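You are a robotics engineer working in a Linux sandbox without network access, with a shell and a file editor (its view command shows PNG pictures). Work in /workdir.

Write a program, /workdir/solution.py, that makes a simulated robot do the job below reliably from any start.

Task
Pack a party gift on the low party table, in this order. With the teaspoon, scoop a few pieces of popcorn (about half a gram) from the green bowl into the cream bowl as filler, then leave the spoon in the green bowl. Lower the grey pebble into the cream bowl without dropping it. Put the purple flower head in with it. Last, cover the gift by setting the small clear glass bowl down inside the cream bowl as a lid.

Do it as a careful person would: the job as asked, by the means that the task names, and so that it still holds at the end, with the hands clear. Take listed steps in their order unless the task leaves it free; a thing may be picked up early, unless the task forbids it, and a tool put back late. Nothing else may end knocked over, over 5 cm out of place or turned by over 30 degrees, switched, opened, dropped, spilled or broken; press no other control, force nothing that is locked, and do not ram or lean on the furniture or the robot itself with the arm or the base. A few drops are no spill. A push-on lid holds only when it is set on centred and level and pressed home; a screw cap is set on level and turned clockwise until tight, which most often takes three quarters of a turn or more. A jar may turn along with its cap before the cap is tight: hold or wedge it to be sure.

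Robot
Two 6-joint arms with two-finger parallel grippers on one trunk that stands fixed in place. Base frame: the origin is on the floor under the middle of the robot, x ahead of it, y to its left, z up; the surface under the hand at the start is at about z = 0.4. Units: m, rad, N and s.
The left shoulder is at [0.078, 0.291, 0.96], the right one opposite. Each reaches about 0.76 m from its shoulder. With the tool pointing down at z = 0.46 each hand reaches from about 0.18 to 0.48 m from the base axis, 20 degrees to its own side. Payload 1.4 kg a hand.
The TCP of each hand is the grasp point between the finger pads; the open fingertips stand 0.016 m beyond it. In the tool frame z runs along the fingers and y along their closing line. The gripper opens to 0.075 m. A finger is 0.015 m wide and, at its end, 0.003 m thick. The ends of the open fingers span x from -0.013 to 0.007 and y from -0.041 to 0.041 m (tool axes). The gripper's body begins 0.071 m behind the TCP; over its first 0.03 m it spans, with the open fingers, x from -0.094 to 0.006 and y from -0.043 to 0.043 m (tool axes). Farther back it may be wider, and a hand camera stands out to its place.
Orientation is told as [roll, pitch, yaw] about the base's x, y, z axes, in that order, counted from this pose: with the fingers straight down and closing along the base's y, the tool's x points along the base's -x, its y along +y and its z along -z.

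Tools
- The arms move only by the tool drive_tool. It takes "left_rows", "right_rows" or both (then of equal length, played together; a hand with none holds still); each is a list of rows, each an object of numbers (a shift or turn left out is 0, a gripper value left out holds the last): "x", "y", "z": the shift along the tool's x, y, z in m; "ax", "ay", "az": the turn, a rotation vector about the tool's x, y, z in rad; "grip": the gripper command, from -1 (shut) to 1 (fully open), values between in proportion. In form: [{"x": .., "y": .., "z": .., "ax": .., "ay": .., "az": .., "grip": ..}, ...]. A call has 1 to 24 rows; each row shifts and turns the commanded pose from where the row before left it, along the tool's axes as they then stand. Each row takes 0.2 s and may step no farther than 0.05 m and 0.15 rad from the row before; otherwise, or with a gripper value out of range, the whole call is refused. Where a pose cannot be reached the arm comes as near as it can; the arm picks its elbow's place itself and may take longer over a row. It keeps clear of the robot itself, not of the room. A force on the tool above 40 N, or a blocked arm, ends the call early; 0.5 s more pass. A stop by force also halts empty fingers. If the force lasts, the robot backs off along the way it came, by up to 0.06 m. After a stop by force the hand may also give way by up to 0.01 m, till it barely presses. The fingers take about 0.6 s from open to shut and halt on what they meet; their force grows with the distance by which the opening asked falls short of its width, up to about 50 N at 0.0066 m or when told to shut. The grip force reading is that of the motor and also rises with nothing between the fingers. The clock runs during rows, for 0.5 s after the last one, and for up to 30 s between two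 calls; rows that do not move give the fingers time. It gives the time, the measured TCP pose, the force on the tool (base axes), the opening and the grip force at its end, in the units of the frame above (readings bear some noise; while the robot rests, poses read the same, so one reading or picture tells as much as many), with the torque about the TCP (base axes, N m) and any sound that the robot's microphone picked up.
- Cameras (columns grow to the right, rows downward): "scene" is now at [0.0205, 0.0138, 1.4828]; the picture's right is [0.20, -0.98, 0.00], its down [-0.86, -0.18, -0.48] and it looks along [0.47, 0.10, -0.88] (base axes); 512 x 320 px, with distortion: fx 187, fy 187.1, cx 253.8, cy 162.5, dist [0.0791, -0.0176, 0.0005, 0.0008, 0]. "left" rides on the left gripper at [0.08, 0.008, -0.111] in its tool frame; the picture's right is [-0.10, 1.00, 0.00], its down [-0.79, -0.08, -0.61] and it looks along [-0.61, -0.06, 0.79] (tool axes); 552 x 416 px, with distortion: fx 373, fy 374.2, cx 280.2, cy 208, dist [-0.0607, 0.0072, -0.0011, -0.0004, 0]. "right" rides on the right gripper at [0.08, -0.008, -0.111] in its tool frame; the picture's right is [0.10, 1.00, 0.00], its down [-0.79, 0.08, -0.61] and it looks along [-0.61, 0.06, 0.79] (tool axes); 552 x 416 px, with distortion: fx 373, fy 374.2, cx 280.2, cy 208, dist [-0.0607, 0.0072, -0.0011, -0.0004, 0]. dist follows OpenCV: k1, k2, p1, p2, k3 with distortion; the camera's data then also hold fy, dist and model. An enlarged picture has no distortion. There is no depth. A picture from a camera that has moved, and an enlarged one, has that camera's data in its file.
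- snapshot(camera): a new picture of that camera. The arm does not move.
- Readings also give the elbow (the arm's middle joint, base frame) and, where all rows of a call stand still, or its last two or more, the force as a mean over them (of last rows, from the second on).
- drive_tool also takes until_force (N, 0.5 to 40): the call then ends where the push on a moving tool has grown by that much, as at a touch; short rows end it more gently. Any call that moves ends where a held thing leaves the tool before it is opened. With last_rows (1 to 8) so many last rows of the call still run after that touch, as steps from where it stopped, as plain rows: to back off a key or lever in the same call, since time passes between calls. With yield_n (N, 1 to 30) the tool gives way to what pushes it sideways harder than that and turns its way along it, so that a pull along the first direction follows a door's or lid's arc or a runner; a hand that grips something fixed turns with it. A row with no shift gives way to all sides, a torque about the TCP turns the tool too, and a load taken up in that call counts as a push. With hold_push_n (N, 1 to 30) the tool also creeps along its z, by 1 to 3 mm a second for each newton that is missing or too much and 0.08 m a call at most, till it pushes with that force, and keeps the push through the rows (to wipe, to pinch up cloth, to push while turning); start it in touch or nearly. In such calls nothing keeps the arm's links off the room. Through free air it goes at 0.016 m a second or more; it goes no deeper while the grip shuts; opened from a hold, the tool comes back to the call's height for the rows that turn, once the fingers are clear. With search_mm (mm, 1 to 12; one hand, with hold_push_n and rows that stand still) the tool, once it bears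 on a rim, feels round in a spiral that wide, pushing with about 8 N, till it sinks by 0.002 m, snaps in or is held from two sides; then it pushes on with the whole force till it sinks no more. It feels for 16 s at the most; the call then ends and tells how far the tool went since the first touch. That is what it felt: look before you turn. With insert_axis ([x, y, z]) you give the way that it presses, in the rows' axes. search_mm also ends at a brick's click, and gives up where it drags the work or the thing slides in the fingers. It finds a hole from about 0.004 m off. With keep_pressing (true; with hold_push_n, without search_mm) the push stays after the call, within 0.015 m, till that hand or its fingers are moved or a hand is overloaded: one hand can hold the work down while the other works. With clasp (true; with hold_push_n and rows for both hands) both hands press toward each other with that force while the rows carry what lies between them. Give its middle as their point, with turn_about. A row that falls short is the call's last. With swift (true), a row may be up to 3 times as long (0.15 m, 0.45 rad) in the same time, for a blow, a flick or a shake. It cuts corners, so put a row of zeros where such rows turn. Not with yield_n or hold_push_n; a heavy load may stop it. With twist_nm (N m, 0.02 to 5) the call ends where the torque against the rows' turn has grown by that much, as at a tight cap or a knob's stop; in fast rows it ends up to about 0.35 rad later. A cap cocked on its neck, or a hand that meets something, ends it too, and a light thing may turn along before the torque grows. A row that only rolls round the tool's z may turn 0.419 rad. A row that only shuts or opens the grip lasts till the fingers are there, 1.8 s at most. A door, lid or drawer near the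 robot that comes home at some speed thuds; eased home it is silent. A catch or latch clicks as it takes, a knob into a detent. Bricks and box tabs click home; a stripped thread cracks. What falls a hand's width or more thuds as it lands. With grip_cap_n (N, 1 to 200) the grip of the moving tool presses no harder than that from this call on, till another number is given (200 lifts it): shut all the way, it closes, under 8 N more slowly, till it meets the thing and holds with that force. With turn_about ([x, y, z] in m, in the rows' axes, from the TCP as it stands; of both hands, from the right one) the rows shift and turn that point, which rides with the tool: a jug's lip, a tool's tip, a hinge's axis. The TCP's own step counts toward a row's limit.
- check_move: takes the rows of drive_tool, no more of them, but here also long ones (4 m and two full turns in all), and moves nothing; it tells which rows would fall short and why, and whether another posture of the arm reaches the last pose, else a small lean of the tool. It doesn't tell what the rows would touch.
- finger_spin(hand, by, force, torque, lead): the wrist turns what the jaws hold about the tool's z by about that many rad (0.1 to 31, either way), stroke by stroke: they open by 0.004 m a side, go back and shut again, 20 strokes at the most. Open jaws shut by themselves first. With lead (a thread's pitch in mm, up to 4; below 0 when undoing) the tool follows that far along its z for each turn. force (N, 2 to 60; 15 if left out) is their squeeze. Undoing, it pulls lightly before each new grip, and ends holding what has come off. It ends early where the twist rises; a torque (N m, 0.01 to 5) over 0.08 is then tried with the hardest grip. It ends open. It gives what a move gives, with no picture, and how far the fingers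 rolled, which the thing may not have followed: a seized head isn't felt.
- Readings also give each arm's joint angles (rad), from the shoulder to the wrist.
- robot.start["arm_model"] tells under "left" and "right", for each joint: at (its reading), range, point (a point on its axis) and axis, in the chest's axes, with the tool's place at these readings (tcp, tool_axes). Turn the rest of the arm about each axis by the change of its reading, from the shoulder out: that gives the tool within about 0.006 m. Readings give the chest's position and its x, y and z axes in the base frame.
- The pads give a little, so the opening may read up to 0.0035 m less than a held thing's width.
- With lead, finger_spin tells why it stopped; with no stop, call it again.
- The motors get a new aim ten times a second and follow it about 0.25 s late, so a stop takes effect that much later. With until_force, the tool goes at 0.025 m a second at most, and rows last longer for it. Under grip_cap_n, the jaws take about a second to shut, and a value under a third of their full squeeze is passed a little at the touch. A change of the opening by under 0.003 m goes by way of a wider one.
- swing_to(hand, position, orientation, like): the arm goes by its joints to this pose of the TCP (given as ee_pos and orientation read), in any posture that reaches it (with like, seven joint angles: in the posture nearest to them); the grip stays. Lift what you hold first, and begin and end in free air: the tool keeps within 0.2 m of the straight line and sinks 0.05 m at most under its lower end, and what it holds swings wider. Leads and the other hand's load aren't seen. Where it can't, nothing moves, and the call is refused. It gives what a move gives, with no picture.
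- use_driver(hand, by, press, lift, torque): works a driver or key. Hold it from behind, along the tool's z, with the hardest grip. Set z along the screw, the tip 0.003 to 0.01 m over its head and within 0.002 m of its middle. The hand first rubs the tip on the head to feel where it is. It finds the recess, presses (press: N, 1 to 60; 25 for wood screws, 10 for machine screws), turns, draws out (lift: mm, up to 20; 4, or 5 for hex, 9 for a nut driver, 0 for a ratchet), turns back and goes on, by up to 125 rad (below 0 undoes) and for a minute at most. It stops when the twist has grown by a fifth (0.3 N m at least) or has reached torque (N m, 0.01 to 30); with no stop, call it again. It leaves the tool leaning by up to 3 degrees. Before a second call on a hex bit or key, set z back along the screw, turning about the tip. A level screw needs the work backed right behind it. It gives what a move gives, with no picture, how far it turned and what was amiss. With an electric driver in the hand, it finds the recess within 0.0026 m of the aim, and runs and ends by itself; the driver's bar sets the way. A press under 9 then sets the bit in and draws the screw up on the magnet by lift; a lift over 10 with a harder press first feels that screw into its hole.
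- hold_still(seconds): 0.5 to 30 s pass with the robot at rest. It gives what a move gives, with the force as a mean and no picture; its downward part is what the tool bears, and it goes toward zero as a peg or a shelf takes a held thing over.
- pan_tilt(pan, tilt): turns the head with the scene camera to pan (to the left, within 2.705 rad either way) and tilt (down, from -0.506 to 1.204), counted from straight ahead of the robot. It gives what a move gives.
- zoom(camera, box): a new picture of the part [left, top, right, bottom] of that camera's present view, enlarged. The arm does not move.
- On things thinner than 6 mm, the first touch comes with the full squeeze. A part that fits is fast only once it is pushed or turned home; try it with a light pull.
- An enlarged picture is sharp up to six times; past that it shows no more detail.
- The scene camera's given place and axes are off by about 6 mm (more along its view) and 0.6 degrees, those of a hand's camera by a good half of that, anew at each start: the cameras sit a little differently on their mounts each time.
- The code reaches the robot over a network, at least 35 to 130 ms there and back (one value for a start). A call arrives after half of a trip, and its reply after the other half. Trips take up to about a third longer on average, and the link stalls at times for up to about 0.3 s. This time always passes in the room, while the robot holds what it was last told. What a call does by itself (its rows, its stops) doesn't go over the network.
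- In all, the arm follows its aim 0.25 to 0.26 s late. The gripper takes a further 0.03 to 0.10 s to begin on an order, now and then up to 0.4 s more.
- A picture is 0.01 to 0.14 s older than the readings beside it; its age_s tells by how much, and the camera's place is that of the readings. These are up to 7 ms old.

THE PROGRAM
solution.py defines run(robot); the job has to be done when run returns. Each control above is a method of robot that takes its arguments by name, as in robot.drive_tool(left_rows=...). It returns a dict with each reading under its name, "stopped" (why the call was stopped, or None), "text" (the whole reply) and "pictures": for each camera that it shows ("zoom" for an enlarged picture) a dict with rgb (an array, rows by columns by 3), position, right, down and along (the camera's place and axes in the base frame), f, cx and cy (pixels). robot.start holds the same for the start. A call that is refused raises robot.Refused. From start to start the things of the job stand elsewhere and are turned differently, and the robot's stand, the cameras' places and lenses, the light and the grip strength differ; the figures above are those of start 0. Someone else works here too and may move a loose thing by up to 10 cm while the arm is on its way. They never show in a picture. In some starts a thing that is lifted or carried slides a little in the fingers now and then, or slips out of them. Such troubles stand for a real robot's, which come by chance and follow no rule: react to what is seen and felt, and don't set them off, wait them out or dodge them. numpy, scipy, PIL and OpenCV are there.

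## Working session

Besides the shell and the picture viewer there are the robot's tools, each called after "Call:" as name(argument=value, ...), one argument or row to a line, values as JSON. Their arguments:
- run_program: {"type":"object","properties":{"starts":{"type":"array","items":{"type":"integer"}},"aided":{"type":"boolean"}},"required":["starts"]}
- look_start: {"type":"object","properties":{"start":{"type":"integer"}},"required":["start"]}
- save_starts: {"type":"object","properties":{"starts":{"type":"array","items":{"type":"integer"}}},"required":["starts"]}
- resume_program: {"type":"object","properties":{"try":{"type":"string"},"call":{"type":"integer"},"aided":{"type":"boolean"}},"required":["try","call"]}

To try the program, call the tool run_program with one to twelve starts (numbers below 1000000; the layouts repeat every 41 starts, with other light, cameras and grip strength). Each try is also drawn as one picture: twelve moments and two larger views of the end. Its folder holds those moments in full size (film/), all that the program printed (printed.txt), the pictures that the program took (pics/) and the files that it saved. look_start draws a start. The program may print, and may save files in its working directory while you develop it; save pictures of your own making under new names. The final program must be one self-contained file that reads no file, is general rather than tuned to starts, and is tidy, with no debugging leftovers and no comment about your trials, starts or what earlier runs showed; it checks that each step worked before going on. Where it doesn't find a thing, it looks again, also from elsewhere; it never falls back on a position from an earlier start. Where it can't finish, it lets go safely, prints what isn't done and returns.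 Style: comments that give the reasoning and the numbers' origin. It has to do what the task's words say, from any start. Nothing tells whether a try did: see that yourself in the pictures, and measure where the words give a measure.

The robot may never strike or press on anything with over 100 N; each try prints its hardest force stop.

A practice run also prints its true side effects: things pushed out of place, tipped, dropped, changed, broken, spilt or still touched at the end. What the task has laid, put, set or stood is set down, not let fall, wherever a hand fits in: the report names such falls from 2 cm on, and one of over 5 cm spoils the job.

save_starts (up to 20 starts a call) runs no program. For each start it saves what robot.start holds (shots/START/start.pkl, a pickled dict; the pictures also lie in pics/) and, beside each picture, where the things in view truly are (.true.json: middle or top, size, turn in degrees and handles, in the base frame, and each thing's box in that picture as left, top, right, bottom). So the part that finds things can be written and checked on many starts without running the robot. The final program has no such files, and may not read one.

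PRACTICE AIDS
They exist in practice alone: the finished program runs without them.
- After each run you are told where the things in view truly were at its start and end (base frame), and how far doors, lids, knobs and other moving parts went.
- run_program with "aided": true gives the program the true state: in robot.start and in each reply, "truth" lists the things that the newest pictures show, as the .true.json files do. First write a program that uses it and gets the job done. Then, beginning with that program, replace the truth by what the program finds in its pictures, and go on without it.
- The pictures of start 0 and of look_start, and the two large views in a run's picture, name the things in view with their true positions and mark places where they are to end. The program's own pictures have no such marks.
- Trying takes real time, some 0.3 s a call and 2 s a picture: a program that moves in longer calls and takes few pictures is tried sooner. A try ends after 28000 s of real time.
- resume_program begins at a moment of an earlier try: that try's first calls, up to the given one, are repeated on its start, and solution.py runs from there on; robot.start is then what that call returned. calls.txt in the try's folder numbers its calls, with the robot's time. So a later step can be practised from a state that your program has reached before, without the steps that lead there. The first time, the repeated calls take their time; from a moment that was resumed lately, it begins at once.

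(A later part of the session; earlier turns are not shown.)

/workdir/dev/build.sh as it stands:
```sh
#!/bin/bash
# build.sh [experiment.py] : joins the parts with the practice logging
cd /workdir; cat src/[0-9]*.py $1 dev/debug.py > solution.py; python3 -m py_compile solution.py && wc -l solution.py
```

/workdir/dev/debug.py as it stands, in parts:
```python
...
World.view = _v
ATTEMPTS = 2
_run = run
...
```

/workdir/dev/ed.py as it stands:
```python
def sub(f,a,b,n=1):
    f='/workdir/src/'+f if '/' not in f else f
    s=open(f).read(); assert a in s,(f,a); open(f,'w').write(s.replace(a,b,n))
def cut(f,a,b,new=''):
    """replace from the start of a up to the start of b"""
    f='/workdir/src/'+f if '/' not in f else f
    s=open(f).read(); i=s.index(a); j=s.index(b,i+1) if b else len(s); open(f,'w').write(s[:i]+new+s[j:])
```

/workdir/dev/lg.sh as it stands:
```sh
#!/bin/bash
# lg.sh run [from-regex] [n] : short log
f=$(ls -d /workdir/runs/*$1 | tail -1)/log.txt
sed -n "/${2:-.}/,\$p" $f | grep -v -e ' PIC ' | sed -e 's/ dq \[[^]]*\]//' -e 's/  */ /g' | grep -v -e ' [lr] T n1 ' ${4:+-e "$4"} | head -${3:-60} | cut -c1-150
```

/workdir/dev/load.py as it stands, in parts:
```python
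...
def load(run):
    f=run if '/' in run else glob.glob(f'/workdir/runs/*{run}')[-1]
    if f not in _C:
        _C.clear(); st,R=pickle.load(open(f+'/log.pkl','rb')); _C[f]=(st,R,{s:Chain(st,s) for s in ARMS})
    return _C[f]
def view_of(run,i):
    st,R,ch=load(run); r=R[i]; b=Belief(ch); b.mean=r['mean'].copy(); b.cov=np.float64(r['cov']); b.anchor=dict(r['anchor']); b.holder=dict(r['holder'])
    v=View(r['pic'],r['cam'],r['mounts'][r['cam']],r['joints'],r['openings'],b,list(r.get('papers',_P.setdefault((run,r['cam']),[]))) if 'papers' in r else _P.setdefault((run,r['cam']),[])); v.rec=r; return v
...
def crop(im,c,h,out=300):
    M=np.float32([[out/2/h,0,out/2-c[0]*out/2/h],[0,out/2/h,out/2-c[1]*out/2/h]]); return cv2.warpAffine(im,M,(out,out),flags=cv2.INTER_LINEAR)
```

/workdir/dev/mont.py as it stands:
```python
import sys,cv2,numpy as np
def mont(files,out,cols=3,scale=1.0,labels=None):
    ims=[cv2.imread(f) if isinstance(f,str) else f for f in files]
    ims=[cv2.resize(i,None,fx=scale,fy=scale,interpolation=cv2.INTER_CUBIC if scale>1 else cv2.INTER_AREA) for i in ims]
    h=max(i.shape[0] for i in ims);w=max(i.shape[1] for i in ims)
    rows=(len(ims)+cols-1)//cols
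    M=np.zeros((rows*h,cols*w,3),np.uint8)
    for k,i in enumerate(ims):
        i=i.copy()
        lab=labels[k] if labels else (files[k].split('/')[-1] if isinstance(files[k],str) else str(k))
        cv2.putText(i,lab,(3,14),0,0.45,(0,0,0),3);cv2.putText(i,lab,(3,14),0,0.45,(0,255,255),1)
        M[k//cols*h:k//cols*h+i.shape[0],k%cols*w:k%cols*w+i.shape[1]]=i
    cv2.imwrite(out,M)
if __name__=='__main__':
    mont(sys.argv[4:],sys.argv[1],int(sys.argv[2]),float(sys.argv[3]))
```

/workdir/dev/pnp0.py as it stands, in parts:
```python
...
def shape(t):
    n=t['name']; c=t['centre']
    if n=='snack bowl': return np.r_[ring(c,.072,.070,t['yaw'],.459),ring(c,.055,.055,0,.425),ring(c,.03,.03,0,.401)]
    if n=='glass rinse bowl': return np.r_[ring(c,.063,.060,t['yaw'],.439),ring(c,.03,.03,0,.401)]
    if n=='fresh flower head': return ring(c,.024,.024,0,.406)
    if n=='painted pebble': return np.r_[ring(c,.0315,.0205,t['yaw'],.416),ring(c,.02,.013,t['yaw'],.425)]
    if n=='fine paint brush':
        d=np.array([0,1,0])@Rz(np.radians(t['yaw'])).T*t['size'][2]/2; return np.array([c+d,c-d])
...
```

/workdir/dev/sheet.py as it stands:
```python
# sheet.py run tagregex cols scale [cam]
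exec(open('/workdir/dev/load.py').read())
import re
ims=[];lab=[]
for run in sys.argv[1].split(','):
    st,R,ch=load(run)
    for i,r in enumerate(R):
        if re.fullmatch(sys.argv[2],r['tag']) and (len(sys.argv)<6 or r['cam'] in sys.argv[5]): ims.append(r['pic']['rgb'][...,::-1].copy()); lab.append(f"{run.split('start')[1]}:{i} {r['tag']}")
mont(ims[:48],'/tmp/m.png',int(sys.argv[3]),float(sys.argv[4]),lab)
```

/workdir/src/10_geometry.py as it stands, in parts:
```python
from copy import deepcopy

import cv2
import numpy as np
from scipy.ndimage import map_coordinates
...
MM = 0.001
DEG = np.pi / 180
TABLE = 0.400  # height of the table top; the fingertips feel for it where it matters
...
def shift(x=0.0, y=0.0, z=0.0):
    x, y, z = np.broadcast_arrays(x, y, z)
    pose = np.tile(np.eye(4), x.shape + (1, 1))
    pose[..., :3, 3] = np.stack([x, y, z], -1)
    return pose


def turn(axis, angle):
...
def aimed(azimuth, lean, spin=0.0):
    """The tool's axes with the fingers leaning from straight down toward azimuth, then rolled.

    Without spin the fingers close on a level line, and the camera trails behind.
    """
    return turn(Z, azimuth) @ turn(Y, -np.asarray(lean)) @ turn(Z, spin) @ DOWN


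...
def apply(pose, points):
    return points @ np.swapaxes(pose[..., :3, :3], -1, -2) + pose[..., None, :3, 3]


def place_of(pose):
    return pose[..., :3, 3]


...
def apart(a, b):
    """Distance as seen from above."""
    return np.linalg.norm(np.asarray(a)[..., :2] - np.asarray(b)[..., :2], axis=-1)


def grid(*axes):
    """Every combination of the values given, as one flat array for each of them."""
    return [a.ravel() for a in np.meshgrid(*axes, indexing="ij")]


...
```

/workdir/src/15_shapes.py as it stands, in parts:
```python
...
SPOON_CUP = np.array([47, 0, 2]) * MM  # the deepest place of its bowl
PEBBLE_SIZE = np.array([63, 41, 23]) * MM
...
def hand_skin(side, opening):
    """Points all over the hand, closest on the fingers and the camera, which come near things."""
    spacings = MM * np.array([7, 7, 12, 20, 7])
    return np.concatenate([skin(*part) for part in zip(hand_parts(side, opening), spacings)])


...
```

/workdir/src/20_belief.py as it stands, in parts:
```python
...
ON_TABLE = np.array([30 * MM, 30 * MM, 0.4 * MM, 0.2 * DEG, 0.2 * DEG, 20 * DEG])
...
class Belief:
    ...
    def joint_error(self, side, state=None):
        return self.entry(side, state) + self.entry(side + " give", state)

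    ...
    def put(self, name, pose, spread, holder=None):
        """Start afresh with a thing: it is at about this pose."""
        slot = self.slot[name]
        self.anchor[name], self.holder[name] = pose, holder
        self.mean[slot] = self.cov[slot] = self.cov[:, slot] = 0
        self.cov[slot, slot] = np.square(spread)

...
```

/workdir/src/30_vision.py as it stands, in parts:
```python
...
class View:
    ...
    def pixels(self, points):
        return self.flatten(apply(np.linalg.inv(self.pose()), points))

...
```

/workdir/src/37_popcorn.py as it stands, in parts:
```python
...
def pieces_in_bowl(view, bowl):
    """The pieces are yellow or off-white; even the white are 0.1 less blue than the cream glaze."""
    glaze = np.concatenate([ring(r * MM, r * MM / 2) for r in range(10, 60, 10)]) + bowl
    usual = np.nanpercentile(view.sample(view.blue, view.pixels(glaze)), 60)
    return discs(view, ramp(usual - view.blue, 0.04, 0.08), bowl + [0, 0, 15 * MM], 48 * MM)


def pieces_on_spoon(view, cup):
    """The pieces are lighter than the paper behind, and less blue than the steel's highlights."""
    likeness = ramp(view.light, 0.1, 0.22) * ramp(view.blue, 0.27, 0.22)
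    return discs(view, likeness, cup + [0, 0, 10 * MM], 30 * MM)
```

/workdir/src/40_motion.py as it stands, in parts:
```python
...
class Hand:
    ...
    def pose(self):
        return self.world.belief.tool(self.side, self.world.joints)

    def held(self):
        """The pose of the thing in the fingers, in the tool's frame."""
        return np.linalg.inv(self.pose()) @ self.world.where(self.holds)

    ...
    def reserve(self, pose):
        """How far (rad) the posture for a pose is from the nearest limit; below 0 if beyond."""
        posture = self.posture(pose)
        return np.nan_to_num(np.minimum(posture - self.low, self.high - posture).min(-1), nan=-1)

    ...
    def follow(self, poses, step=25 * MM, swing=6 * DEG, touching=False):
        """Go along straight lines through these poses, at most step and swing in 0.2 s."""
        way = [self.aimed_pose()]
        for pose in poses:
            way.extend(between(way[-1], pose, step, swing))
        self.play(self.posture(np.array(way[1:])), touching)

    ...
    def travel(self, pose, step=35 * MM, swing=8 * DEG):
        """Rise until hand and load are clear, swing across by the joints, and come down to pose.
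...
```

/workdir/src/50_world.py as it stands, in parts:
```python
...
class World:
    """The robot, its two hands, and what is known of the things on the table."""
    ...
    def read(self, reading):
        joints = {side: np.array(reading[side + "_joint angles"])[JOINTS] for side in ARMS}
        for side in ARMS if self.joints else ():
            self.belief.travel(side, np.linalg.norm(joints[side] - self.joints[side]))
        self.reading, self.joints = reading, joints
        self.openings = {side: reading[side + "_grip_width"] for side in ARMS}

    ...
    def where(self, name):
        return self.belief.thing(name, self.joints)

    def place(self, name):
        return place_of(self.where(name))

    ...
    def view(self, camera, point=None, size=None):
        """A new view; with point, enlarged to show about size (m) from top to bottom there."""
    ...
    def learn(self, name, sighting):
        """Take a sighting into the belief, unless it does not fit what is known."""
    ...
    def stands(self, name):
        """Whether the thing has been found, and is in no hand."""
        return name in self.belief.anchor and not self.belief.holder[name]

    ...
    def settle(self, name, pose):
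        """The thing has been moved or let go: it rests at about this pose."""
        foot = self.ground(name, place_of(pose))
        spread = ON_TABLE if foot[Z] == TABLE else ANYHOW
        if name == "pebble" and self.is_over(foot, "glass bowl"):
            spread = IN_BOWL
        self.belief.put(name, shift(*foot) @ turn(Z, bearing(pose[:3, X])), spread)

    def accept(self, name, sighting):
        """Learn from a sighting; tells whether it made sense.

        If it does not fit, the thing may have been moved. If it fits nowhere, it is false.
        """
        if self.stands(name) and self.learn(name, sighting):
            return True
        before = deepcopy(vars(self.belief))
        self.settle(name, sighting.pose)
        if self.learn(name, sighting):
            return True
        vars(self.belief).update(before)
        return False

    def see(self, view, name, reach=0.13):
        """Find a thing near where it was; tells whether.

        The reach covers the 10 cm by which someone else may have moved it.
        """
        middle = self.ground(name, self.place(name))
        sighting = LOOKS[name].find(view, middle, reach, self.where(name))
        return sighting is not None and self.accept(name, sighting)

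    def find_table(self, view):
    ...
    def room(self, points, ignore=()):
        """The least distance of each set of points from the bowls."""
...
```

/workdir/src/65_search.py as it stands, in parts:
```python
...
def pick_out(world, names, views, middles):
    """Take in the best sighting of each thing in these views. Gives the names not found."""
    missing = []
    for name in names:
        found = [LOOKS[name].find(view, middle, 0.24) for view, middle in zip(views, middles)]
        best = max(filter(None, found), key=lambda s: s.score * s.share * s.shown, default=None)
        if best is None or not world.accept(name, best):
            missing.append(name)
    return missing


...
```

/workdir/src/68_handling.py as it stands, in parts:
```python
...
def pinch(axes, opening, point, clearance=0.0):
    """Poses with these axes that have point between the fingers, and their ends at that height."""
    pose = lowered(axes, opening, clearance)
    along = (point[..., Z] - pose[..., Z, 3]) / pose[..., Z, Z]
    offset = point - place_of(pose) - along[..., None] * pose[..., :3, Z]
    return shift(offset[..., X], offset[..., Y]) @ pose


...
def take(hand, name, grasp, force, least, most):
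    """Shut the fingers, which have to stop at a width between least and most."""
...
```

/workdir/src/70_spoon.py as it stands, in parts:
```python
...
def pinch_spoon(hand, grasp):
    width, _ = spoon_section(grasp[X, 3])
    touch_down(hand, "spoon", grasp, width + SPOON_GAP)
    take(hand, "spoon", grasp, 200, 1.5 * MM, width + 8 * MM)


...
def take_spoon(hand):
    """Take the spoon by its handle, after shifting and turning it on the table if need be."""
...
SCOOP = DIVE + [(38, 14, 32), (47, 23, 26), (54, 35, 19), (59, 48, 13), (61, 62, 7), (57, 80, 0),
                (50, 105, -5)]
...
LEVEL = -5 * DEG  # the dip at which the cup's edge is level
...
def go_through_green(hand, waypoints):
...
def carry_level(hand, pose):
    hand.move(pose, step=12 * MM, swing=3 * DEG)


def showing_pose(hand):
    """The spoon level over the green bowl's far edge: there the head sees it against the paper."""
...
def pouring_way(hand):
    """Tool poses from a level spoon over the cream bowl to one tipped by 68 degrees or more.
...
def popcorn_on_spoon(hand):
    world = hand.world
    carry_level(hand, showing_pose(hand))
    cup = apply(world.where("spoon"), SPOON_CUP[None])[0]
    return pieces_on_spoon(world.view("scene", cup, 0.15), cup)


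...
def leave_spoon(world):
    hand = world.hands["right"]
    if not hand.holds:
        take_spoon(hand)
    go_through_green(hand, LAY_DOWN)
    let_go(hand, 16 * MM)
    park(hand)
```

View /tmp/m.png

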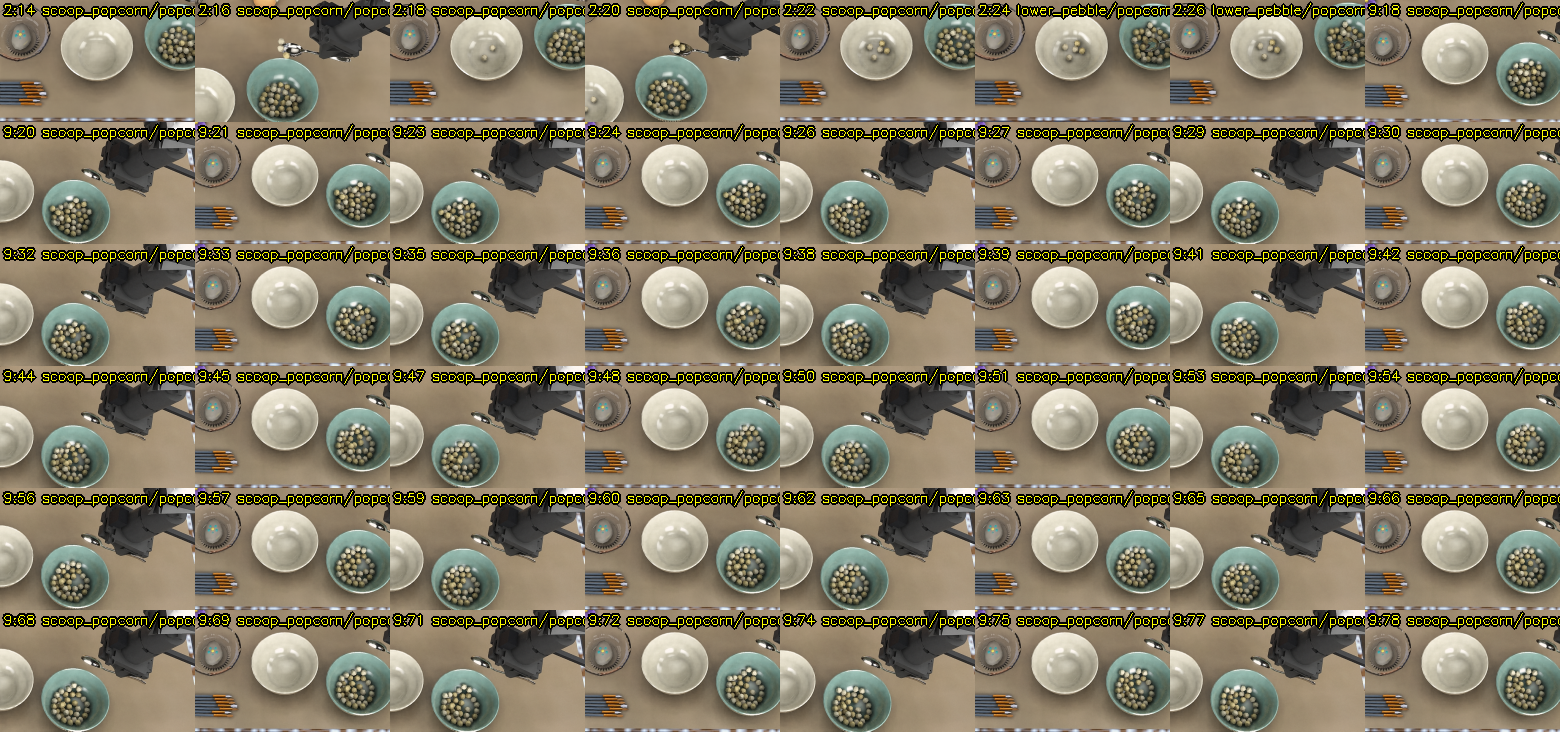

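```bash
cd /workdir && cat >> dev/load.py <<'E'
def world_of(run,i):
    st,R,ch=load(run); r=R[i]; rb=type('R',(),{})(); rb.start=st; w=World(rb); b=w.belief
    b.mean=r['mean'].copy(); b.cov=np.float64(r['cov']); b.anchor=dict(r['anchor']); b.holder=dict(r['holder'])
    w.joints=dict(r['joints']); w.openings=dict(r['openings']); w.mounts=dict(r['mounts']); w.papers[r['cam']]=list(r['papers'])
    for h in w.hands.values(): h.aim=h.command=h.joints
    return w
E
cat > /tmp/a.py <<'E'
exec(open('/workdir/dev/load.py').read())
w=world_of('015_start2',26); hand=w.hands['left']
print(w.belief.joint_error('left')/DEG, w.where('pebble'))
yaw, lean, tilt = grid(np.array([0, 180]) * DEG, np.arange(-30, 46, 7.5) * DEG, np.array([0]) * DEG)
waist, opening = PEBBLE_SIZE * [0, 0, 0.5], PEBBLE_SIZE[Y] + 17 * MM
grasps = pinch(turn(Z, yaw) @ turn(X, tilt) @ aimed(0.0, lean), PEBBLE_SIZE[Y], waist, 5 * MM - abs(np.sin(tilt)) * PEBBLE_SIZE[Y] / 2)
T=w.where('pebble')@grasps
for y,l,t in zip(yaw,lean,T):
    if hand.reserve(t)>0: P=apply(t,hand_skin('left',opening)); print(y/DEG,l/DEG,hand.reserve(t),w.room(P)*1e3, P[:,2].min(), hand.reserve(shift(z=.05)@t))
E
python3 /tmp/a.py; dev/lg.sh 015_start9 'take_spoon' 100 'learn .*bowl ok' | grep -v ' n[1-4] at' | head -48
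```

```text
[-0.6   1.03 -0.52  2.94 -1.07 -2.  ] [[ 1.    0.   -0.    0.48]
 [-0.    1.    0.    0.19]
 [ 0.   -0.    1.    0.4 ]
 [ 0.    0.    0.    1.  ]]
0.0 14.999999999999998 0.17342663399860192 -3.000000026077032 0.4051578762932181 0.3966966276333863
0.0 22.5 0.2347859554988736 -3.000000026077032 0.4051579055974454 0.4405163291562231
0.0 29.999999999999996 0.24598385303912562 -3.000000026077032 0.4051579330819006 0.4459164383010954
0.0 37.5 0.22054534724149844 -3.000000026077032 0.40515795941172233 0.207197454197678
0.0 45.0 0.0234826514146923 -3.000000026077032 0.405157985290163 -0.023794789440261033
 38.7 >> take_spoon
 38.7 >> inspect spoon
 41.9 r n13 at [ 535.9 -363.2 513.6] err [1.8 5.2 1. ] F [-13. 0.6 9. ] w 74.9
 41.9 learn spoon ok shown 1.00 share 0.99 d [9.2 0.5 0.5] [ 0.3 -0.4 -0.1] -> [ 558.1 -374.9 399.9] -105
 41.9 >> shifting_plan
 41.9 >> draw_in spoon
 43.4 r grip 75 cap 200 -> 74.9 0.1
 47.0 r n15 at [ 564.1 -405. 488.4] err [ 2.3 -3.4 1.4] F [-3.6 0.8 6.3] w 74.9
 47.0 >> has_stayed spoon
 47.0 learn spoon ok shown 0.36 share 0.98 d [5.2 1. 1.5] [ 0.4 -0.6 -0.2] -> [ 555.9 -374.9 400. ] -106
 51.6 r n5 at [ 561.1 -398.1 444.5] err [1.2 1.5 1.4] F [-6.2 0.1 7.3] w 74.9
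 56.4 TOUCH True tip 0.4 
 60.0 r T n15 at [ 510.4 -387.9 437.5] err [ 7.3 -3.3 4.8] F [ 2.7 -0.2 -3.8] w 74.9
 61.4 >> inspect spoon
 65.2 r n16 at [ 527.2 -373.3 513.2] err [-0.8 -0.6 0.4] F [-1.8 -0.1 2.1] w 74.9
 65.2 learn spoon REJ shown 0.77 share 1.00 d [ 0. -0. 0.] [-0. -0. 0.] -> [ 555.9 -374.9 400. ] -106
 65.2 learn spoon ok shown 0.77 share 1.00 d [ 1.7 -1. -5.5] [-1. -0.2 -0.7] -> [ 535.8 -374.5 399.9] -132
 65.2 >> shifting_plan
 65.2 >> pinch_spoon
 67.0 r grip 27 cap 200 -> 26.9 0.0
 74.0 r n16 at [ 527.8 -374.4 470. ] err [ 0.2 -1.1 2.6] F [-4.4 2.2 7.1] w 26.9
 74.0 >> has_stayed spoon
 74.0 learn spoon ok shown 0.76 share 0.97 d [ 7.1 -3.7 -3.6] [-0.6 -0.5 -0. ] -> [ 534. -376.7 399.9] -132
 80.0 r n5 at [ 525.6 -377.7 423.8] err [-4. -0.6 -2.5] F [-5.2 0.6 6.4] w 26.9
 82.3 TOUCH True tip 0.8 
 83.5 r grip 0 cap 200 -> 4.3 59.6
 87.9 r n12 at [ 459.2 -364.6 429.8] err [3.4 0.7 1.9] F [-0.6 0.4 -0.2] w 4.3
 93.4 TOUCH True tip 1.4 load -1.8
 93.4 >> let_go
 95.3 r grip 26 cap 200 -> 26.5 0.1
 97.8 r n10 at [ 453.3 -370. 467.7] err [-1.5 0.7 -1. ] F [ 2.3 -0.5 -4.3] w 26.5
 97.8 >> inspect spoon
 102.2 r n11 at [ 453. -361.2 517.3] err [ 0.6 -0.4 1.6] F [-6.8 0.6 5.4] w 26.5
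 102.2 learn spoon ok shown 1.00 share 0.99 d [-3.5 2. -2.9] [-0.7 0.1 -2.4] -> [ 470.5 -358.4 399.9] -95
 102.2 >> pinch_spoon
 104.2 r grip 28 cap 200 -> 28.5 0.0
 109.2 r n12 at [ 470.5 -340.9 464.7] err [ 1.8 -1.1 -0.5] F [-6.1 -1.7 6.9] w 28.5
 109.2 >> has_stayed spoon
 109.2 learn spoon ok shown 0.85 share 0.96 d [ 1.2 -4.6 -2.4] [-0.6 -0.2 0.7] -> [ 471.3 -358.9 399.9] -94
 113.6 r n5 at [ 472.4 -339.2 422.1] err [ 0.4 1.2 -0.5] F [-4.3 1.4 4.7] w 28.5
 116.0 TOUCH True tip 2.1 
 117.0 r grip 0 cap 200 -> 2.0 58.6
 127.5 r n21 at [ 425.4 -267.4 543.1] err [-0.3 0.3 -0.2] F [ 3.8 -0.7 -6.2] w 2.0
 127.5 >> popcorn_in_cream
 127.5 HELD spoon true-believed [ 1.9 -3.1 3.2] yaw 65.0 75 tilt 85 5 w 2.0
 127.5 COUNT popcorn_in_cream 0
 127.5 >> go_through_green
 130.4 r n9 at [ 381.8 -235.3 548.1] err [ 2.7 1.5 -1.2] F [-5.4 -3.2 4.9] w 2.0
```

```bash
cd /workdir && awk '$1>=109 && $1<=123' runs/015_start9/log.txt | grep -v PIC | cut -c1-150;  awk '$1>=80 && $1<=85' runs/015_start9/log.txt | grep -v PIC | cut -c1-150; grep -h -B3 -A1 TOUCH runs/015_start2/log.txt | cut -c1-150; python3 dev/sheet.py 015_start9 '(pinch_spoon|draw_in)/has_stayed|take_spoon/inspect' 3 0.8 right
```

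```text
 109.2 r   n12 at [ 470.5 -340.9  464.7] err [ 1.8 -1.1 -0.5] dq [ -2   5 -10   2   0  -1] F [-6.1 -1.7  6.9] w 28.5
 109.2 >> has_stayed spoon
 109.2   learn spoon ok shown 0.85 share 0.96 d [ 1.2 -4.6 -2.4] [-0.6 -0.2  0.7] -> [ 471.3 -358.9  399.9] -94
 111.0 r   n3 at [ 471.5 -333.4  442.7] err [-1.1  0.2  1.4] dq [  1 -13  29 -21   2   0] F [-7.3 -0.5  8.6] w 28.5
 112.0 r   n2 at [ 472.9 -334.6  441.3] err [-0.2 -1.  -0.4] dq [-4  1 -2  0 -3 -3] F [-7.5  0.3  8. ] w 28.5
 113.6 r   n5 at [ 472.4 -339.2  422.1] err [ 0.4  1.2 -0.5] dq [  4   7 -14  11   2   7] F [-4.3  1.4  4.7] w 28.5
 114.4 r T n1 at [ 471.5 -339.1  420. ] err [-0.9  0.  -0.1] dq [0 0 1 2 0 0] F [-3.7  0.1  4.6] w 28.5
 115.2 r T n1 at [ 472.5 -339.2  419.9] err [ 0.2 -0.   1.7] dq [ 0 -1 -9 18  0  0] F [-3.5  0.   6.5] w 28.5
 116.0 r T n1 at [ 472.3 -339.2  419.5] err [-0.   0.   3.3] dq [ 0 -5 -8 27  0  0] F [-5.5  1.6  7.9] w 28.5
 116.0 TOUCH True tip 2.1 
 117.0 r grip 0 cap 200 -> 2.0 58.6
 118.6 r   n4 at [ 475.7 -340.2  426.8] err [-1.7 -0.8 -1.4] dq [-2  4 -1 -2  0 -9] F [ 6.4  0.4 -9.5] w 2.0
  80.0 r   n5 at [ 525.6 -377.7  423.8] err [-4.  -0.6 -2.5] dq [-5  5  5 -4 -4 -5] F [-5.2  0.6  6.4] w 26.9
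  80.8 r T n1 at [ 525.6 -376.7  421.9] err [-0.   1.   0.1] dq [ 2 -1  3 -3  0  0] F [-6.1  1.2  9. ] w 26.9
  81.5 r T n1 at [ 525.2 -376.6  421.3] err [-0.5  1.1  1.6] dq [ 2 -9 13 -1  0  0] F [-5.2  0.5  6.8] w 26.9
  82.3 r T n1 at [ 526.  -376.9  421.3] err [0.4 0.8 3.5] dq [  2 -16  12  16   0   0] F [-5.9 -0.5 10.2] w 26.9
  82.3 TOUCH True tip 0.8 
  83.5 r grip 0 cap 200 -> 4.3 59.6
  84.9 r   n4 at [ 525.3 -375.   429.5] err [-2.8  1.7 -2. ] dq [3 2 3 1 3 2] F [ 2.8 -1.5 -5.3] w 4.3
  52.1 r T n1 at [ 457.8 -273.9  414.6] err [-1.1  0.7 -0.5] dq [2 1 1 2 0 0] F [-1.5 -0.5  4.8] w 28.2
  52.9 r T n1 at [ 458.1 -274.7  414.5] err [-0.7 -0.2  1.4] dq [ 0 -8  6  9  0 -1] F [-5.4  0.3 11.6] w 28.2
  53.6 r T n1 at [ 458.  -274.8  414.4] err [-0.9 -0.2  3.2] dq [  0 -16  14  13   0  -1] F [-6.9 -0.4 15.3] w 28.2
  53.6 TOUCH True tip -2.6 
  54.6 r grip 0 cap 200 -> 5.8 57.8
```

View /tmp/m.png

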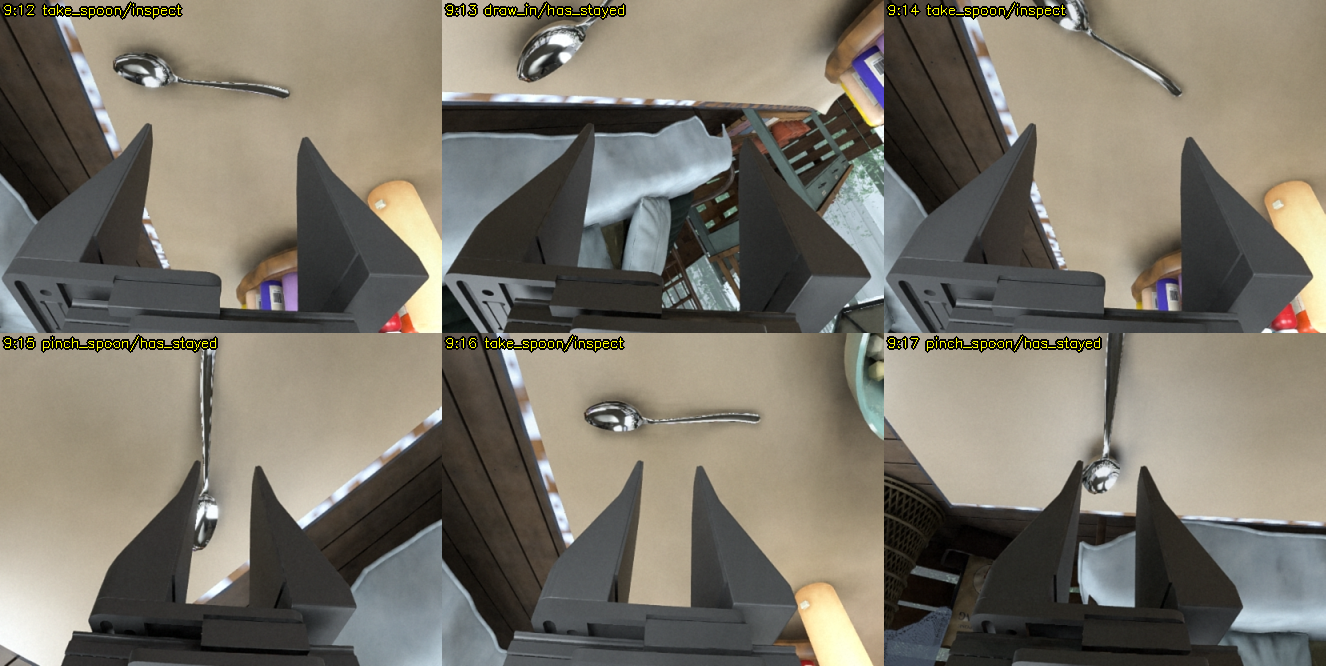

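```bash
cd /workdir && cat > dev/pop.py <<'E'
# pop.py run[,run] : popcorn counts, drawn
exec(open('/workdir/dev/load.py').read())
ims=[];lab=[]
for run in sys.argv[1].split(','):
    st,R,ch=load(run); last=None
    for i,r in enumerate(R):
        if not r['tag'].endswith(('popcorn_in_cream','popcorn_on_spoon')) or r['cam']!='scene': continue
        if len(sys.argv)>2 and sys.argv[2] not in r['tag']: continue
        w=world_of(run,i); v=view_of(run,i); v.belief=w.belief
        if r['tag'].endswith('cream'):
            w.see(v,'cream bowl'); c=w.place('cream bowl'); P=pieces_in_bowl(v,c); c=c+[0,0,.02]; half=.055
        else:
            c=apply(w.where('spoon'),SPOON_CUP[None])[0]; P=pieces_on_spoon(v,c); half=.04
        if len(P)==0 and 'cream' in r['tag'] and last is None: last=0; continue
        im=v.rgb[...,::-1].copy(); s=v.focal/np.linalg.norm(c-place_of(v.pose()))
        for p in v.pixels(P) if len(P) else []: cv2.circle(im,(int(p[0]),int(p[1])),1,(0,0,255),-1)
        ims.append(crop(im,v.pixels(c[None])[0],half*s,190)); lab.append(f"{run.split('start')[1]}:{i} n={len(P)}")
mont(ims[:64],'/tmp/m.png',8,1.0,lab)
E
python3 dev/pop.py 015_start2
```

```text
(no output)
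```

View /tmp/m.png

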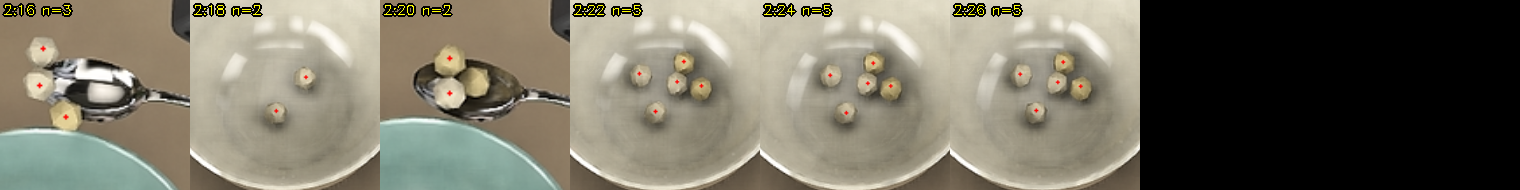

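```bash
cd /workdir && cat > /tmp/a.py <<'E'
exec(open('/workdir/dev/load.py').read())
st,R,ch=load('015_start2')
ims=[R[i]['pic']['rgb'][...,::-1].copy() for i in (16,17,19,20,21,23)]
ims=[cv2.resize(im,(512,384 if im.shape[0]>400 else 320)) for im in ims]
ims=[np.r_[im,np.zeros((384-len(im),512,3),np.uint8)] for im in ims]
mont(ims,'/tmp/m.png',3,1.0,[str(i)+R[i]['tag'] for i in (16,17,19,20,21,23)])
E
python3 /tmp/a.py
```

```text
(no output)
```

View /tmp/m.png

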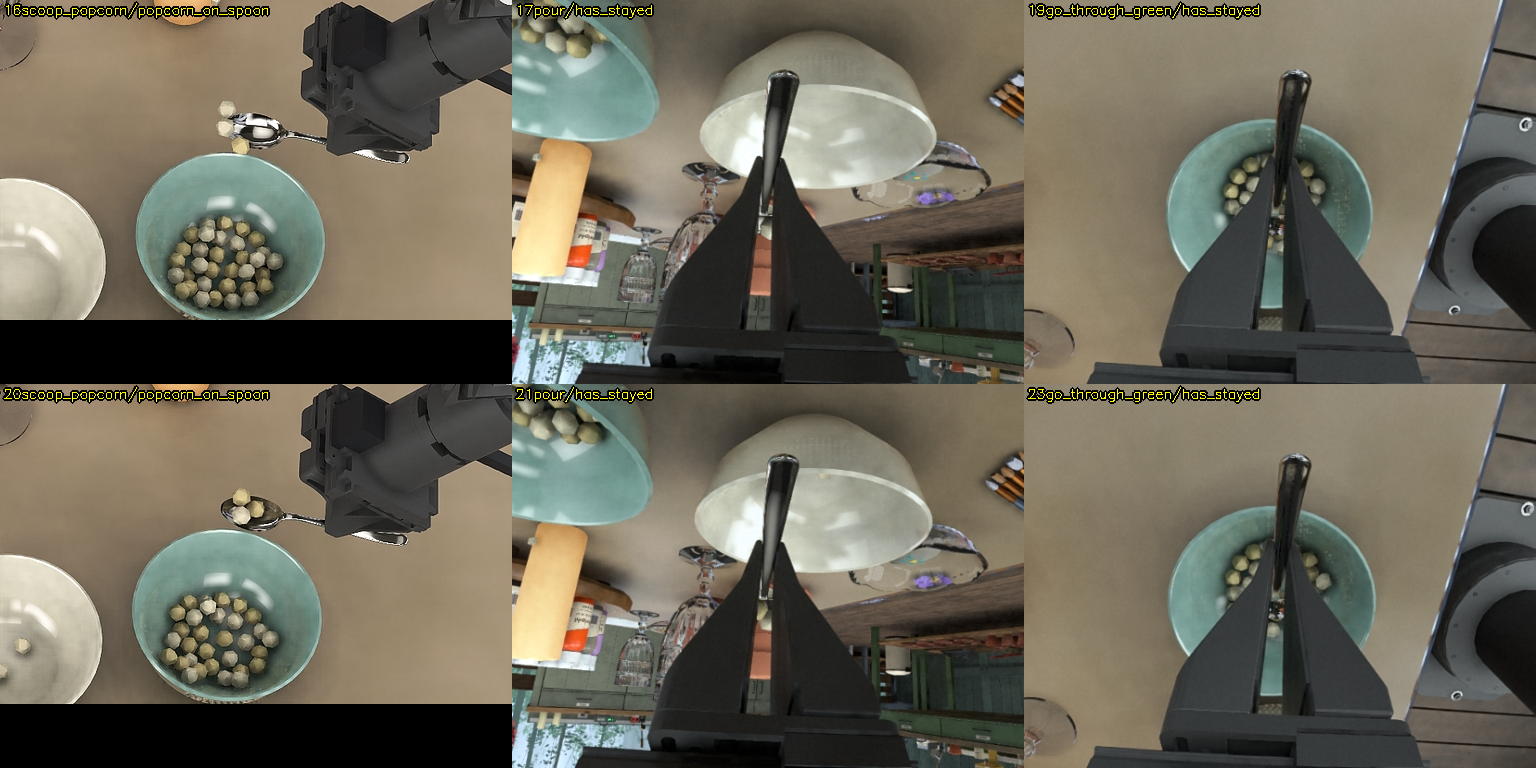

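```bash
cd /workdir && cat > /tmp/e.py <<'E'
exec(open('/workdir/dev/ed.py').read())
cut('50_world.py','    def accept(self, name, sighting):','    def see(self','''    def accept(self, name, sighting):
        """Learn from a sighting. If it does not fit, the thing has been moved, or it is a poor one."""
        if self.stands(name):
            if self.learn(name, sighting):
                return
            if apart(place_of(sighting.pose), self.place(name)) < 12 * MM and sighting.share < 0.9:
                return
        self.settle(name, sighting.pose)
        self.learn(name, sighting)

''')
sub('50_world.py','''        return sighting is not None and self.accept(name, sighting)
''','''        if sighting:
            self.accept(name, sighting)
        return sighting is not None
''')
sub('10_geometry.py','from copy import deepcopy\n\nimport cv2\n','import cv2\n')
sub('65_search.py','''        if best is None or not world.accept(name, best):
''','''        if best:
            world.accept(name, best)
        else:
''')
sub('70_spoon.py','''take(hand, "spoon", grasp, 200, 1.5 * MM, width + 8 * MM)''','''take(hand, "spoon", grasp, 200, 0.6 * width, width + 8 * MM)  # rolled on edge it is 2 mm''')
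E
python3 /tmp/e.py && cat > dev/exp8.py <<'E'
def spill(world):
    hand = world.hands["right"]; take_spoon(hand); hand.travel(showing_pose(hand)); total = 0
    g = world.place("green bowl")
    for k in range(9):
        go_through_green(hand, SCOOP); n = len(popcorn_on_spoon(hand)); total += n
        cup = shift(g[0] - 0.02 + 0.01 * (k % 3), g[1] - 0.135, 0.50) @ turn(Z, 1.0)
        T = [shift(z=z) @ cup @ turn(Y, d) @ turn(X, r) @ shift(*-SPOON_CUP) @ np.linalg.inv(hand.held()) for z, d, r in ((0, LEVEL, 0), (-0.04, 0.3, 0), (-0.065, 0.7, 0), (-0.07, 1.25, 0))]
        carry_level(hand, T[0]); hand.follow(T[1:], step=8 * MM, swing=5 * DEG); hand.follow(T[-2::-1]); carry_level(hand, showing_pose(hand))
    leave_spoon(world); world.tag = 'end'; world.view("scene", g + [0, -0.08, 0], 0.3); print('total', total)
STEPS = [STEPS[0], (spill, 'spill')]
E
dev/build.sh dev/exp8.py
```

```text
2067 solution.py
```

Call:
run_program(
  starts=[2],
  aided=true,
)

```text
start 2: the program ran to its end; ended at 83 s after 59 calls; force stops 0; side effects: none; picture: runs/016_start2/film.png
truly, at the start (base frame, m): teaspoon middle [0.491, -0.275, 0.407], turned -6.0 degrees; snack bowl middle [0.472, -0.137, 0.431], turned -6.0 degrees; snack bowl middle [0.45, 0.03, 0.431], turned 180.0 degrees; painted pebble middle [0.492, 0.189, 0.416], turned 180.0 degrees; fresh flower head middle [0.552, 0.319, 0.406], turned 44.0 degrees; glass rinse bowl middle [0.49, 0.19, 0.42], turned 180.0 degrees; fine paint brush middle [0.392, 0.227, 0.403], turned 0.0 degrees; fine paint brush middle [0.385, 0.225, 0.403], turned 0.0 degrees; fine paint brush middle [0.378, 0.223, 0.403], turned 0.0 degrees; fine paint brush middle [0.371, 0.221, 0.403], turned -1.0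 degrees; fine paint brush middle [0.363, 0.219, 0.403], turned -1.0 degrees; fine paint brush middle [0.356, 0.227, 0.403], turned -1.0 degrees; fine paint brush middle [0.349, 0.225, 0.403], turned -1.0 degrees; glass goblet middle [0.688, 0.049, 0.49], turned 100.0 degrees; large clay pot middle [0.767, 0.193, 0.476], turned 33.0 degrees
truly, at the end (base frame, m): teaspoon middle [0.377, -0.303, 0.407], turned -1.0 degrees; snack bowl middle [0.472, -0.137, 0.431], turned -6.0 degrees; snack bowl middle [0.45, 0.03, 0.431], turned 180.0 degrees; painted pebble middle [0.492, 0.189, 0.416], turned 180.0 degrees; fresh flower head middle [0.552, 0.319, 0.406], turned 44.0 degrees; glass rinse bowl middle [0.49, 0.19, 0.42], turned 180.0 degrees; candle switch middle [0.709, -0.142, 0.424], slid to 0.009 (shut 0.0, open 0.009); fine paint brush middle [0.356, 0.227, 0.403], turned -1.0 degrees; fine paint brush middle [0.349, 0.225, 0.403], turned -1.0 degrees; flameless candle middle [0.723, -0.116, 0.473], turned -30.0 degrees; fine paint brush middle [0.392, 0.227, 0.403], turned 0.0 degrees; fine paint brush middle [0.385, 0.225, 0.403], turned 0.0 degrees; fine paint brush middle [0.378, 0.223, 0.403], turned 0.0 degrees; fine paint brush middle [0.371, 0.221, 0.403], turned -1.0 degrees; fine paint brush middle [0.363, 0.219, 0.403], turned -1.0 degrees; paint bottle middle [0.816, -0.192, 0.497], turned 142.0 degrees
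truly, parts that move: candle switch slides from 0 (shut) to 9 (open) mm: 9 at the start, 9 to 9 on the way, 9 at the end; flip lid turns from 0 (shut) to 150 (open) degrees: -0 at the start, -0 to -0 on the way, -0 at the end; flip lid turns from 0 (shut) to 150 (open) degrees: -0 at the start, -0 to -0 on the way, -0 at the end; flip lid turns from 0 (shut) to 150 (open) degrees: -0 at the start, -0 to -0 on the way, -0 at the end; flip lid turns from 0 (shut) to 150 (open) degrees: -0 at the start, -0 to -0 on the way, -0 at the end; flip lid turns from 0 (shut) to 150 (open) degrees: -0 at the start, -0 to -0 on the way, -0 at the end
spill: a pose is out of reach
spill: the spoon is not where it was
Not done: spill
```

```bash
cd /workdir && dev/lg.sh 016_start2 'take_spoon' 100 'learn .*bowl ok' | grep -v ' n[1-3] at' | head -40; python3 dev/sheet.py 016_start2 '(pinch_spoon|draw_in)/has_stayed|take_spoon/inspect' 4 0.6
```

```text
 29.0 >> take_spoon
 29.0 >> inspect spoon
 31.7 r n9 at [ 473.9 -269.3 518.8] err [2.5 1. 2.2] F [-1.3 -0.1 1.1] w 75.1
 31.7 learn spoon ok shown 0.83 share 0.98 d [ 0.9 -1.5 1.3] [-0.3 -0.1 0.1] -> [ 480. -273.5 400. ] -5
 31.7 >> pinch_spoon
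 33.5 r grip 29 cap 200 -> 28.2 0.0
 36.3 r n11 at [ 459.4 -273. 466.3] err [ 0.7 0.6 -0.1] F [-2.9 -0.6 5.5] w 28.2
 36.3 >> has_stayed spoon
 36.3 learn spoon ok shown 0.71 share 0.97 d [-2.1 -2.2 -0.8] [-0.1 -0. -0.4] -> [ 478.9 -273.2 400. ] -5
 40.6 r n5 at [ 456.1 -271.2 422.8] err [-2.2 0.5 0. ] F [-1.5 -0.1 3.3] w 28.2
 45.1 TOUCH True tip -2.8 
 46.1 r grip 0 cap 200 -> 5.8 57.5
 47.5 r n4 at [ 457.2 -269.3 422. ] err [-1.3 0.6 -2.4] F [ 1.5 -0.3 -3.6] w 5.8
 51.9 r n15 at [ 500. -219.2 544.7] err [ 1.2 -0.2 1.6] F [ 1.8 0.4 -0.5] w 5.8
 51.9 >> go_through_green
 54.1 r n8 at [ 458.5 -198.3 548.8] err [-3.8 -2.8 -0.5] F [-2.6 -2.2 3. ] w 5.8
 54.1 >> has_stayed green bowl
 54.1 HELD spoon true-believed [1. 0.3 3.3] yaw 92.0 93 tilt 48 49 w 5.8
 56.2 r n6 at [ 465.6 -192.4 502.6] err [3.4 2.8 0.3] F [-8.1 -5.2 8.4] w 5.8
 65.3 r T n34 at [ 460.7 -176.3 505.5] err [-0.5 -0.6 -0.9] F [ 2.8 0.1 -4.7] w 5.8
 65.3 >> popcorn_on_spoon
 67.1 r n6 at [ 498.5 -217.1 542.6] err [-0.9 0.5 -1.2] F [ 0.6 0.2 -1. ] w 5.8
 67.1 HELD spoon true-believed [-2.9 3.2 2.7] yaw 83.0 83 tilt 5 5 w 5.8
 67.1 COUNT popcorn_on_spoon 1
 70.4 r n13 at [ 404. -325.4 510.2] err [1.1 2.5 1.3] F [ 0.6 -0.5 2. ] w 5.8
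 70.4 r n17 at [ 404. -325.4 510.2] err [nan nan nan] F [ 0.6 -0.5 2. ] w 5.8
 70.4 >> recover
 72.5 >> take_spoon
 72.5 >> inspect spoon
 75.0 r n10 at [ 402.4 -307.7 612.4] err [-2.2 -1.5 1.4] F [-1.5 -1.3 0.2] w 5.8
 75.0 HELD spoon true-believed [-1.1 3.1 3.5] yaw -1.0 -1 tilt 30 30 w 5.8
 75.0 learn spoon REJ shown 0.44 share 1.00 d [-0. 0. 0.] [-0. 0. 0.] -> [ 407.8 -306. 400. ] -0
 75.0 >> pinch_spoon
 76.6 r grip 29 cap 200 -> 28.9 0.1
 79.0 r n9 at [ 390. -305.9 466.4] err [ 1.6 1.2 -0.6] F [-0.8 0.5 3.8] w 28.9
 79.0 >> has_stayed spoon
 79.0 learn spoon REJ shown 0.61 share 0.70 d [ 0. -0. -0.] [-0. 0. -0.] -> [ 407.8 -306. 400. ] -0
 79.0 learn spoon ok shown 0.61 share 0.70 d [ 1.1 -0.3 0.3] [0.1 0.2 0.6] -> [ 453.3 -325.7 400. ] 154
 79.0 NOT STAYED
 79.0 TROUBLE pinch_spoon the spoon is not where it was
```

View /tmp/m.png

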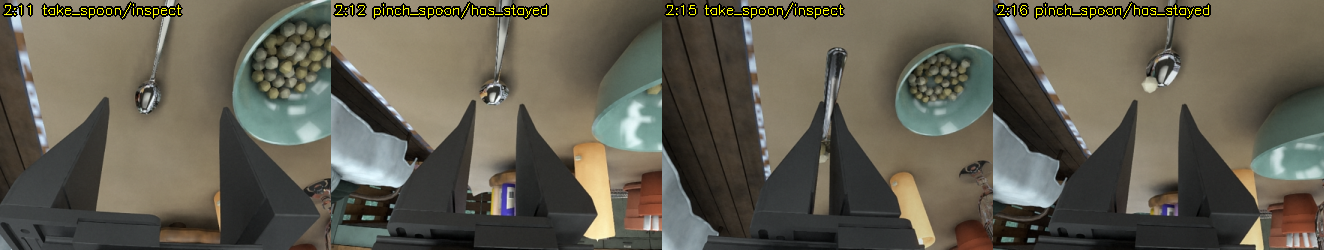

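```bash
cd /workdir && cat > dev/exp8.py <<'E'
def spill(world):
    hand = world.hands["right"]; take_spoon(hand); hand.travel(showing_pose(hand)); total = 0
    g = world.place("green bowl"); real = world.where("cream bowl")
    for k in range(9):
        go_through_green(hand, SCOOP); n = len(popcorn_on_spoon(hand)); total += n
        world.belief.put("cream bowl", shift(g[0] - 0.06, g[1] - 0.15, TABLE), ON_TABLE)
        way = pouring_way(hand); world.belief.put("cream bowl", real, ON_TABLE)
        carry_level(hand, way[0]); hand.follow(way[1:], step=8 * MM, swing=5 * DEG); hand.follow(way[-2::-1]); carry_level(hand, showing_pose(hand))
    leave_spoon(world); world.tag = 'end'; world.view("scene", g + [0, -0.08, 0], 0.3); print('total', total)
STEPS = [STEPS[0], (spill, 'spill')]
E
sed -i 's/^ATTEMPTS = 2/ATTEMPTS = 1 if "spill" in globals() else 3/' dev/debug.py; dev/build.sh dev/exp8.py
```

```text
2067 solution.py
```

Call:
run_program(
  starts=[2],
  aided=true,
)

```text
start 2: the program ran to its end; ended at 373 s after 167 calls; force stops 0; side effects: something was spilt; picture: runs/017_start2/film.png
truly, at the start (base frame, m): teaspoon middle [0.491, -0.275, 0.407], turned -6.0 degrees; snack bowl middle [0.472, -0.137, 0.431], turned -6.0 degrees; snack bowl middle [0.45, 0.03, 0.431], turned 180.0 degrees; painted pebble middle [0.492, 0.189, 0.416], turned 180.0 degrees; fresh flower head middle [0.552, 0.319, 0.406], turned 44.0 degrees; glass rinse bowl middle [0.49, 0.19, 0.42], turned 180.0 degrees; fine paint brush middle [0.392, 0.227, 0.403], turned 0.0 degrees; fine paint brush middle [0.385, 0.225, 0.403], turned 0.0 degrees; fine paint brush middle [0.378, 0.223, 0.403], turned 0.0 degrees; fine paint brush middle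 [0.371, 0.221, 0.403], turned -1.0 degrees; fine paint brush middle [0.363, 0.219, 0.403], turned -1.0 degrees; fine paint brush middle [0.356, 0.227, 0.403], turned -1.0 degrees; fine paint brush middle [0.349, 0.225, 0.403], turned -1.0 degrees; glass goblet middle [0.688, 0.049, 0.49], turned 100.0 degrees; large clay pot middle [0.767, 0.193, 0.476], turned 33.0 degrees
truly, at the end (base frame, m): teaspoon middle [0.476, -0.169, 0.443], turned 103.0 degrees; snack bowl middle [0.472, -0.137, 0.431], turned -6.0 degrees; snack bowl middle [0.45, 0.03, 0.431], turned 180.0 degrees; painted pebble middle [0.492, 0.189, 0.416], turned 180.0 degrees; fresh flower head middle [0.552, 0.319, 0.406], turned 44.0 degrees; glass rinse bowl middle [0.49, 0.19, 0.42], turned 180.0 degrees; fine paint brush middle [0.356, 0.227, 0.403], turned -1.0 degrees; fine paint brush middle [0.349, 0.225, 0.403], turned -1.0 degrees; fine paint brush middle [0.392, 0.227, 0.403], turned 0.0 degrees; fine paint brush middle [0.385, 0.225, 0.403], turned 0.0 degrees; fine paint brush middle [0.378, 0.223, 0.403], turned 0.0 degrees; fine paint brush middle [0.371, 0.221, 0.403], turned -1.0 degrees; fine paint brush middle [0.363, 0.219, 0.403], turned -1.0 degrees
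truly, parts that move: candle switch slides from 0 (shut) to 9 (open) mm: 9 at the start, 9 to 9 on the way, 9 at the end; flip lid turns from 0 (shut) to 150 (open) degrees: -0 at the start, -0 to -0 on the way, -0 at the end; flip lid turns from 0 (shut) to 150 (open) degrees: -0 at the start, -0 to -0 on the way, -0 at the end; flip lid turns from 0 (shut) to 150 (open) degrees: -0 at the start, -0 to -0 on the way, -0 at the end; flip lid turns from 0 (shut) to 150 (open) degrees: -0 at the start, -0 to -0 on the way, -0 at the end; flip lid turns from 0 (shut) to 150 (open) degrees: -0 at the start, -0 to -0 on the way, -0 at the end
total 13
The gift is packed.
```

```bash
cd /workdir && ls runs/017_start2; cat runs/017_start2/printed.txt; python3 dev/pop.py 017_start2; cp /tmp/m.png /tmp/m1.png;  python3 dev/sheet.py 017_start2 end 1 1.0; python3 - <<'E'
import cv2,numpy as np
a=cv2.imread('/tmp/m1.png');b=cv2.imread('/tmp/m.png'); W=a.shape[1]; b=np.c_[b.transpose(2,0,1),np.zeros((3,b.shape[0],W-b.shape[1]),np.uint8)].transpose(1,2,0); cv2.imwrite('/tmp/m.png',np.r_[a,b])
E
```

```text
calls.txt
drv.pkl
film
film.png
log.pkl
log.txt
pics
printed.txt
solution.py
total 13
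The gift is packed.
```

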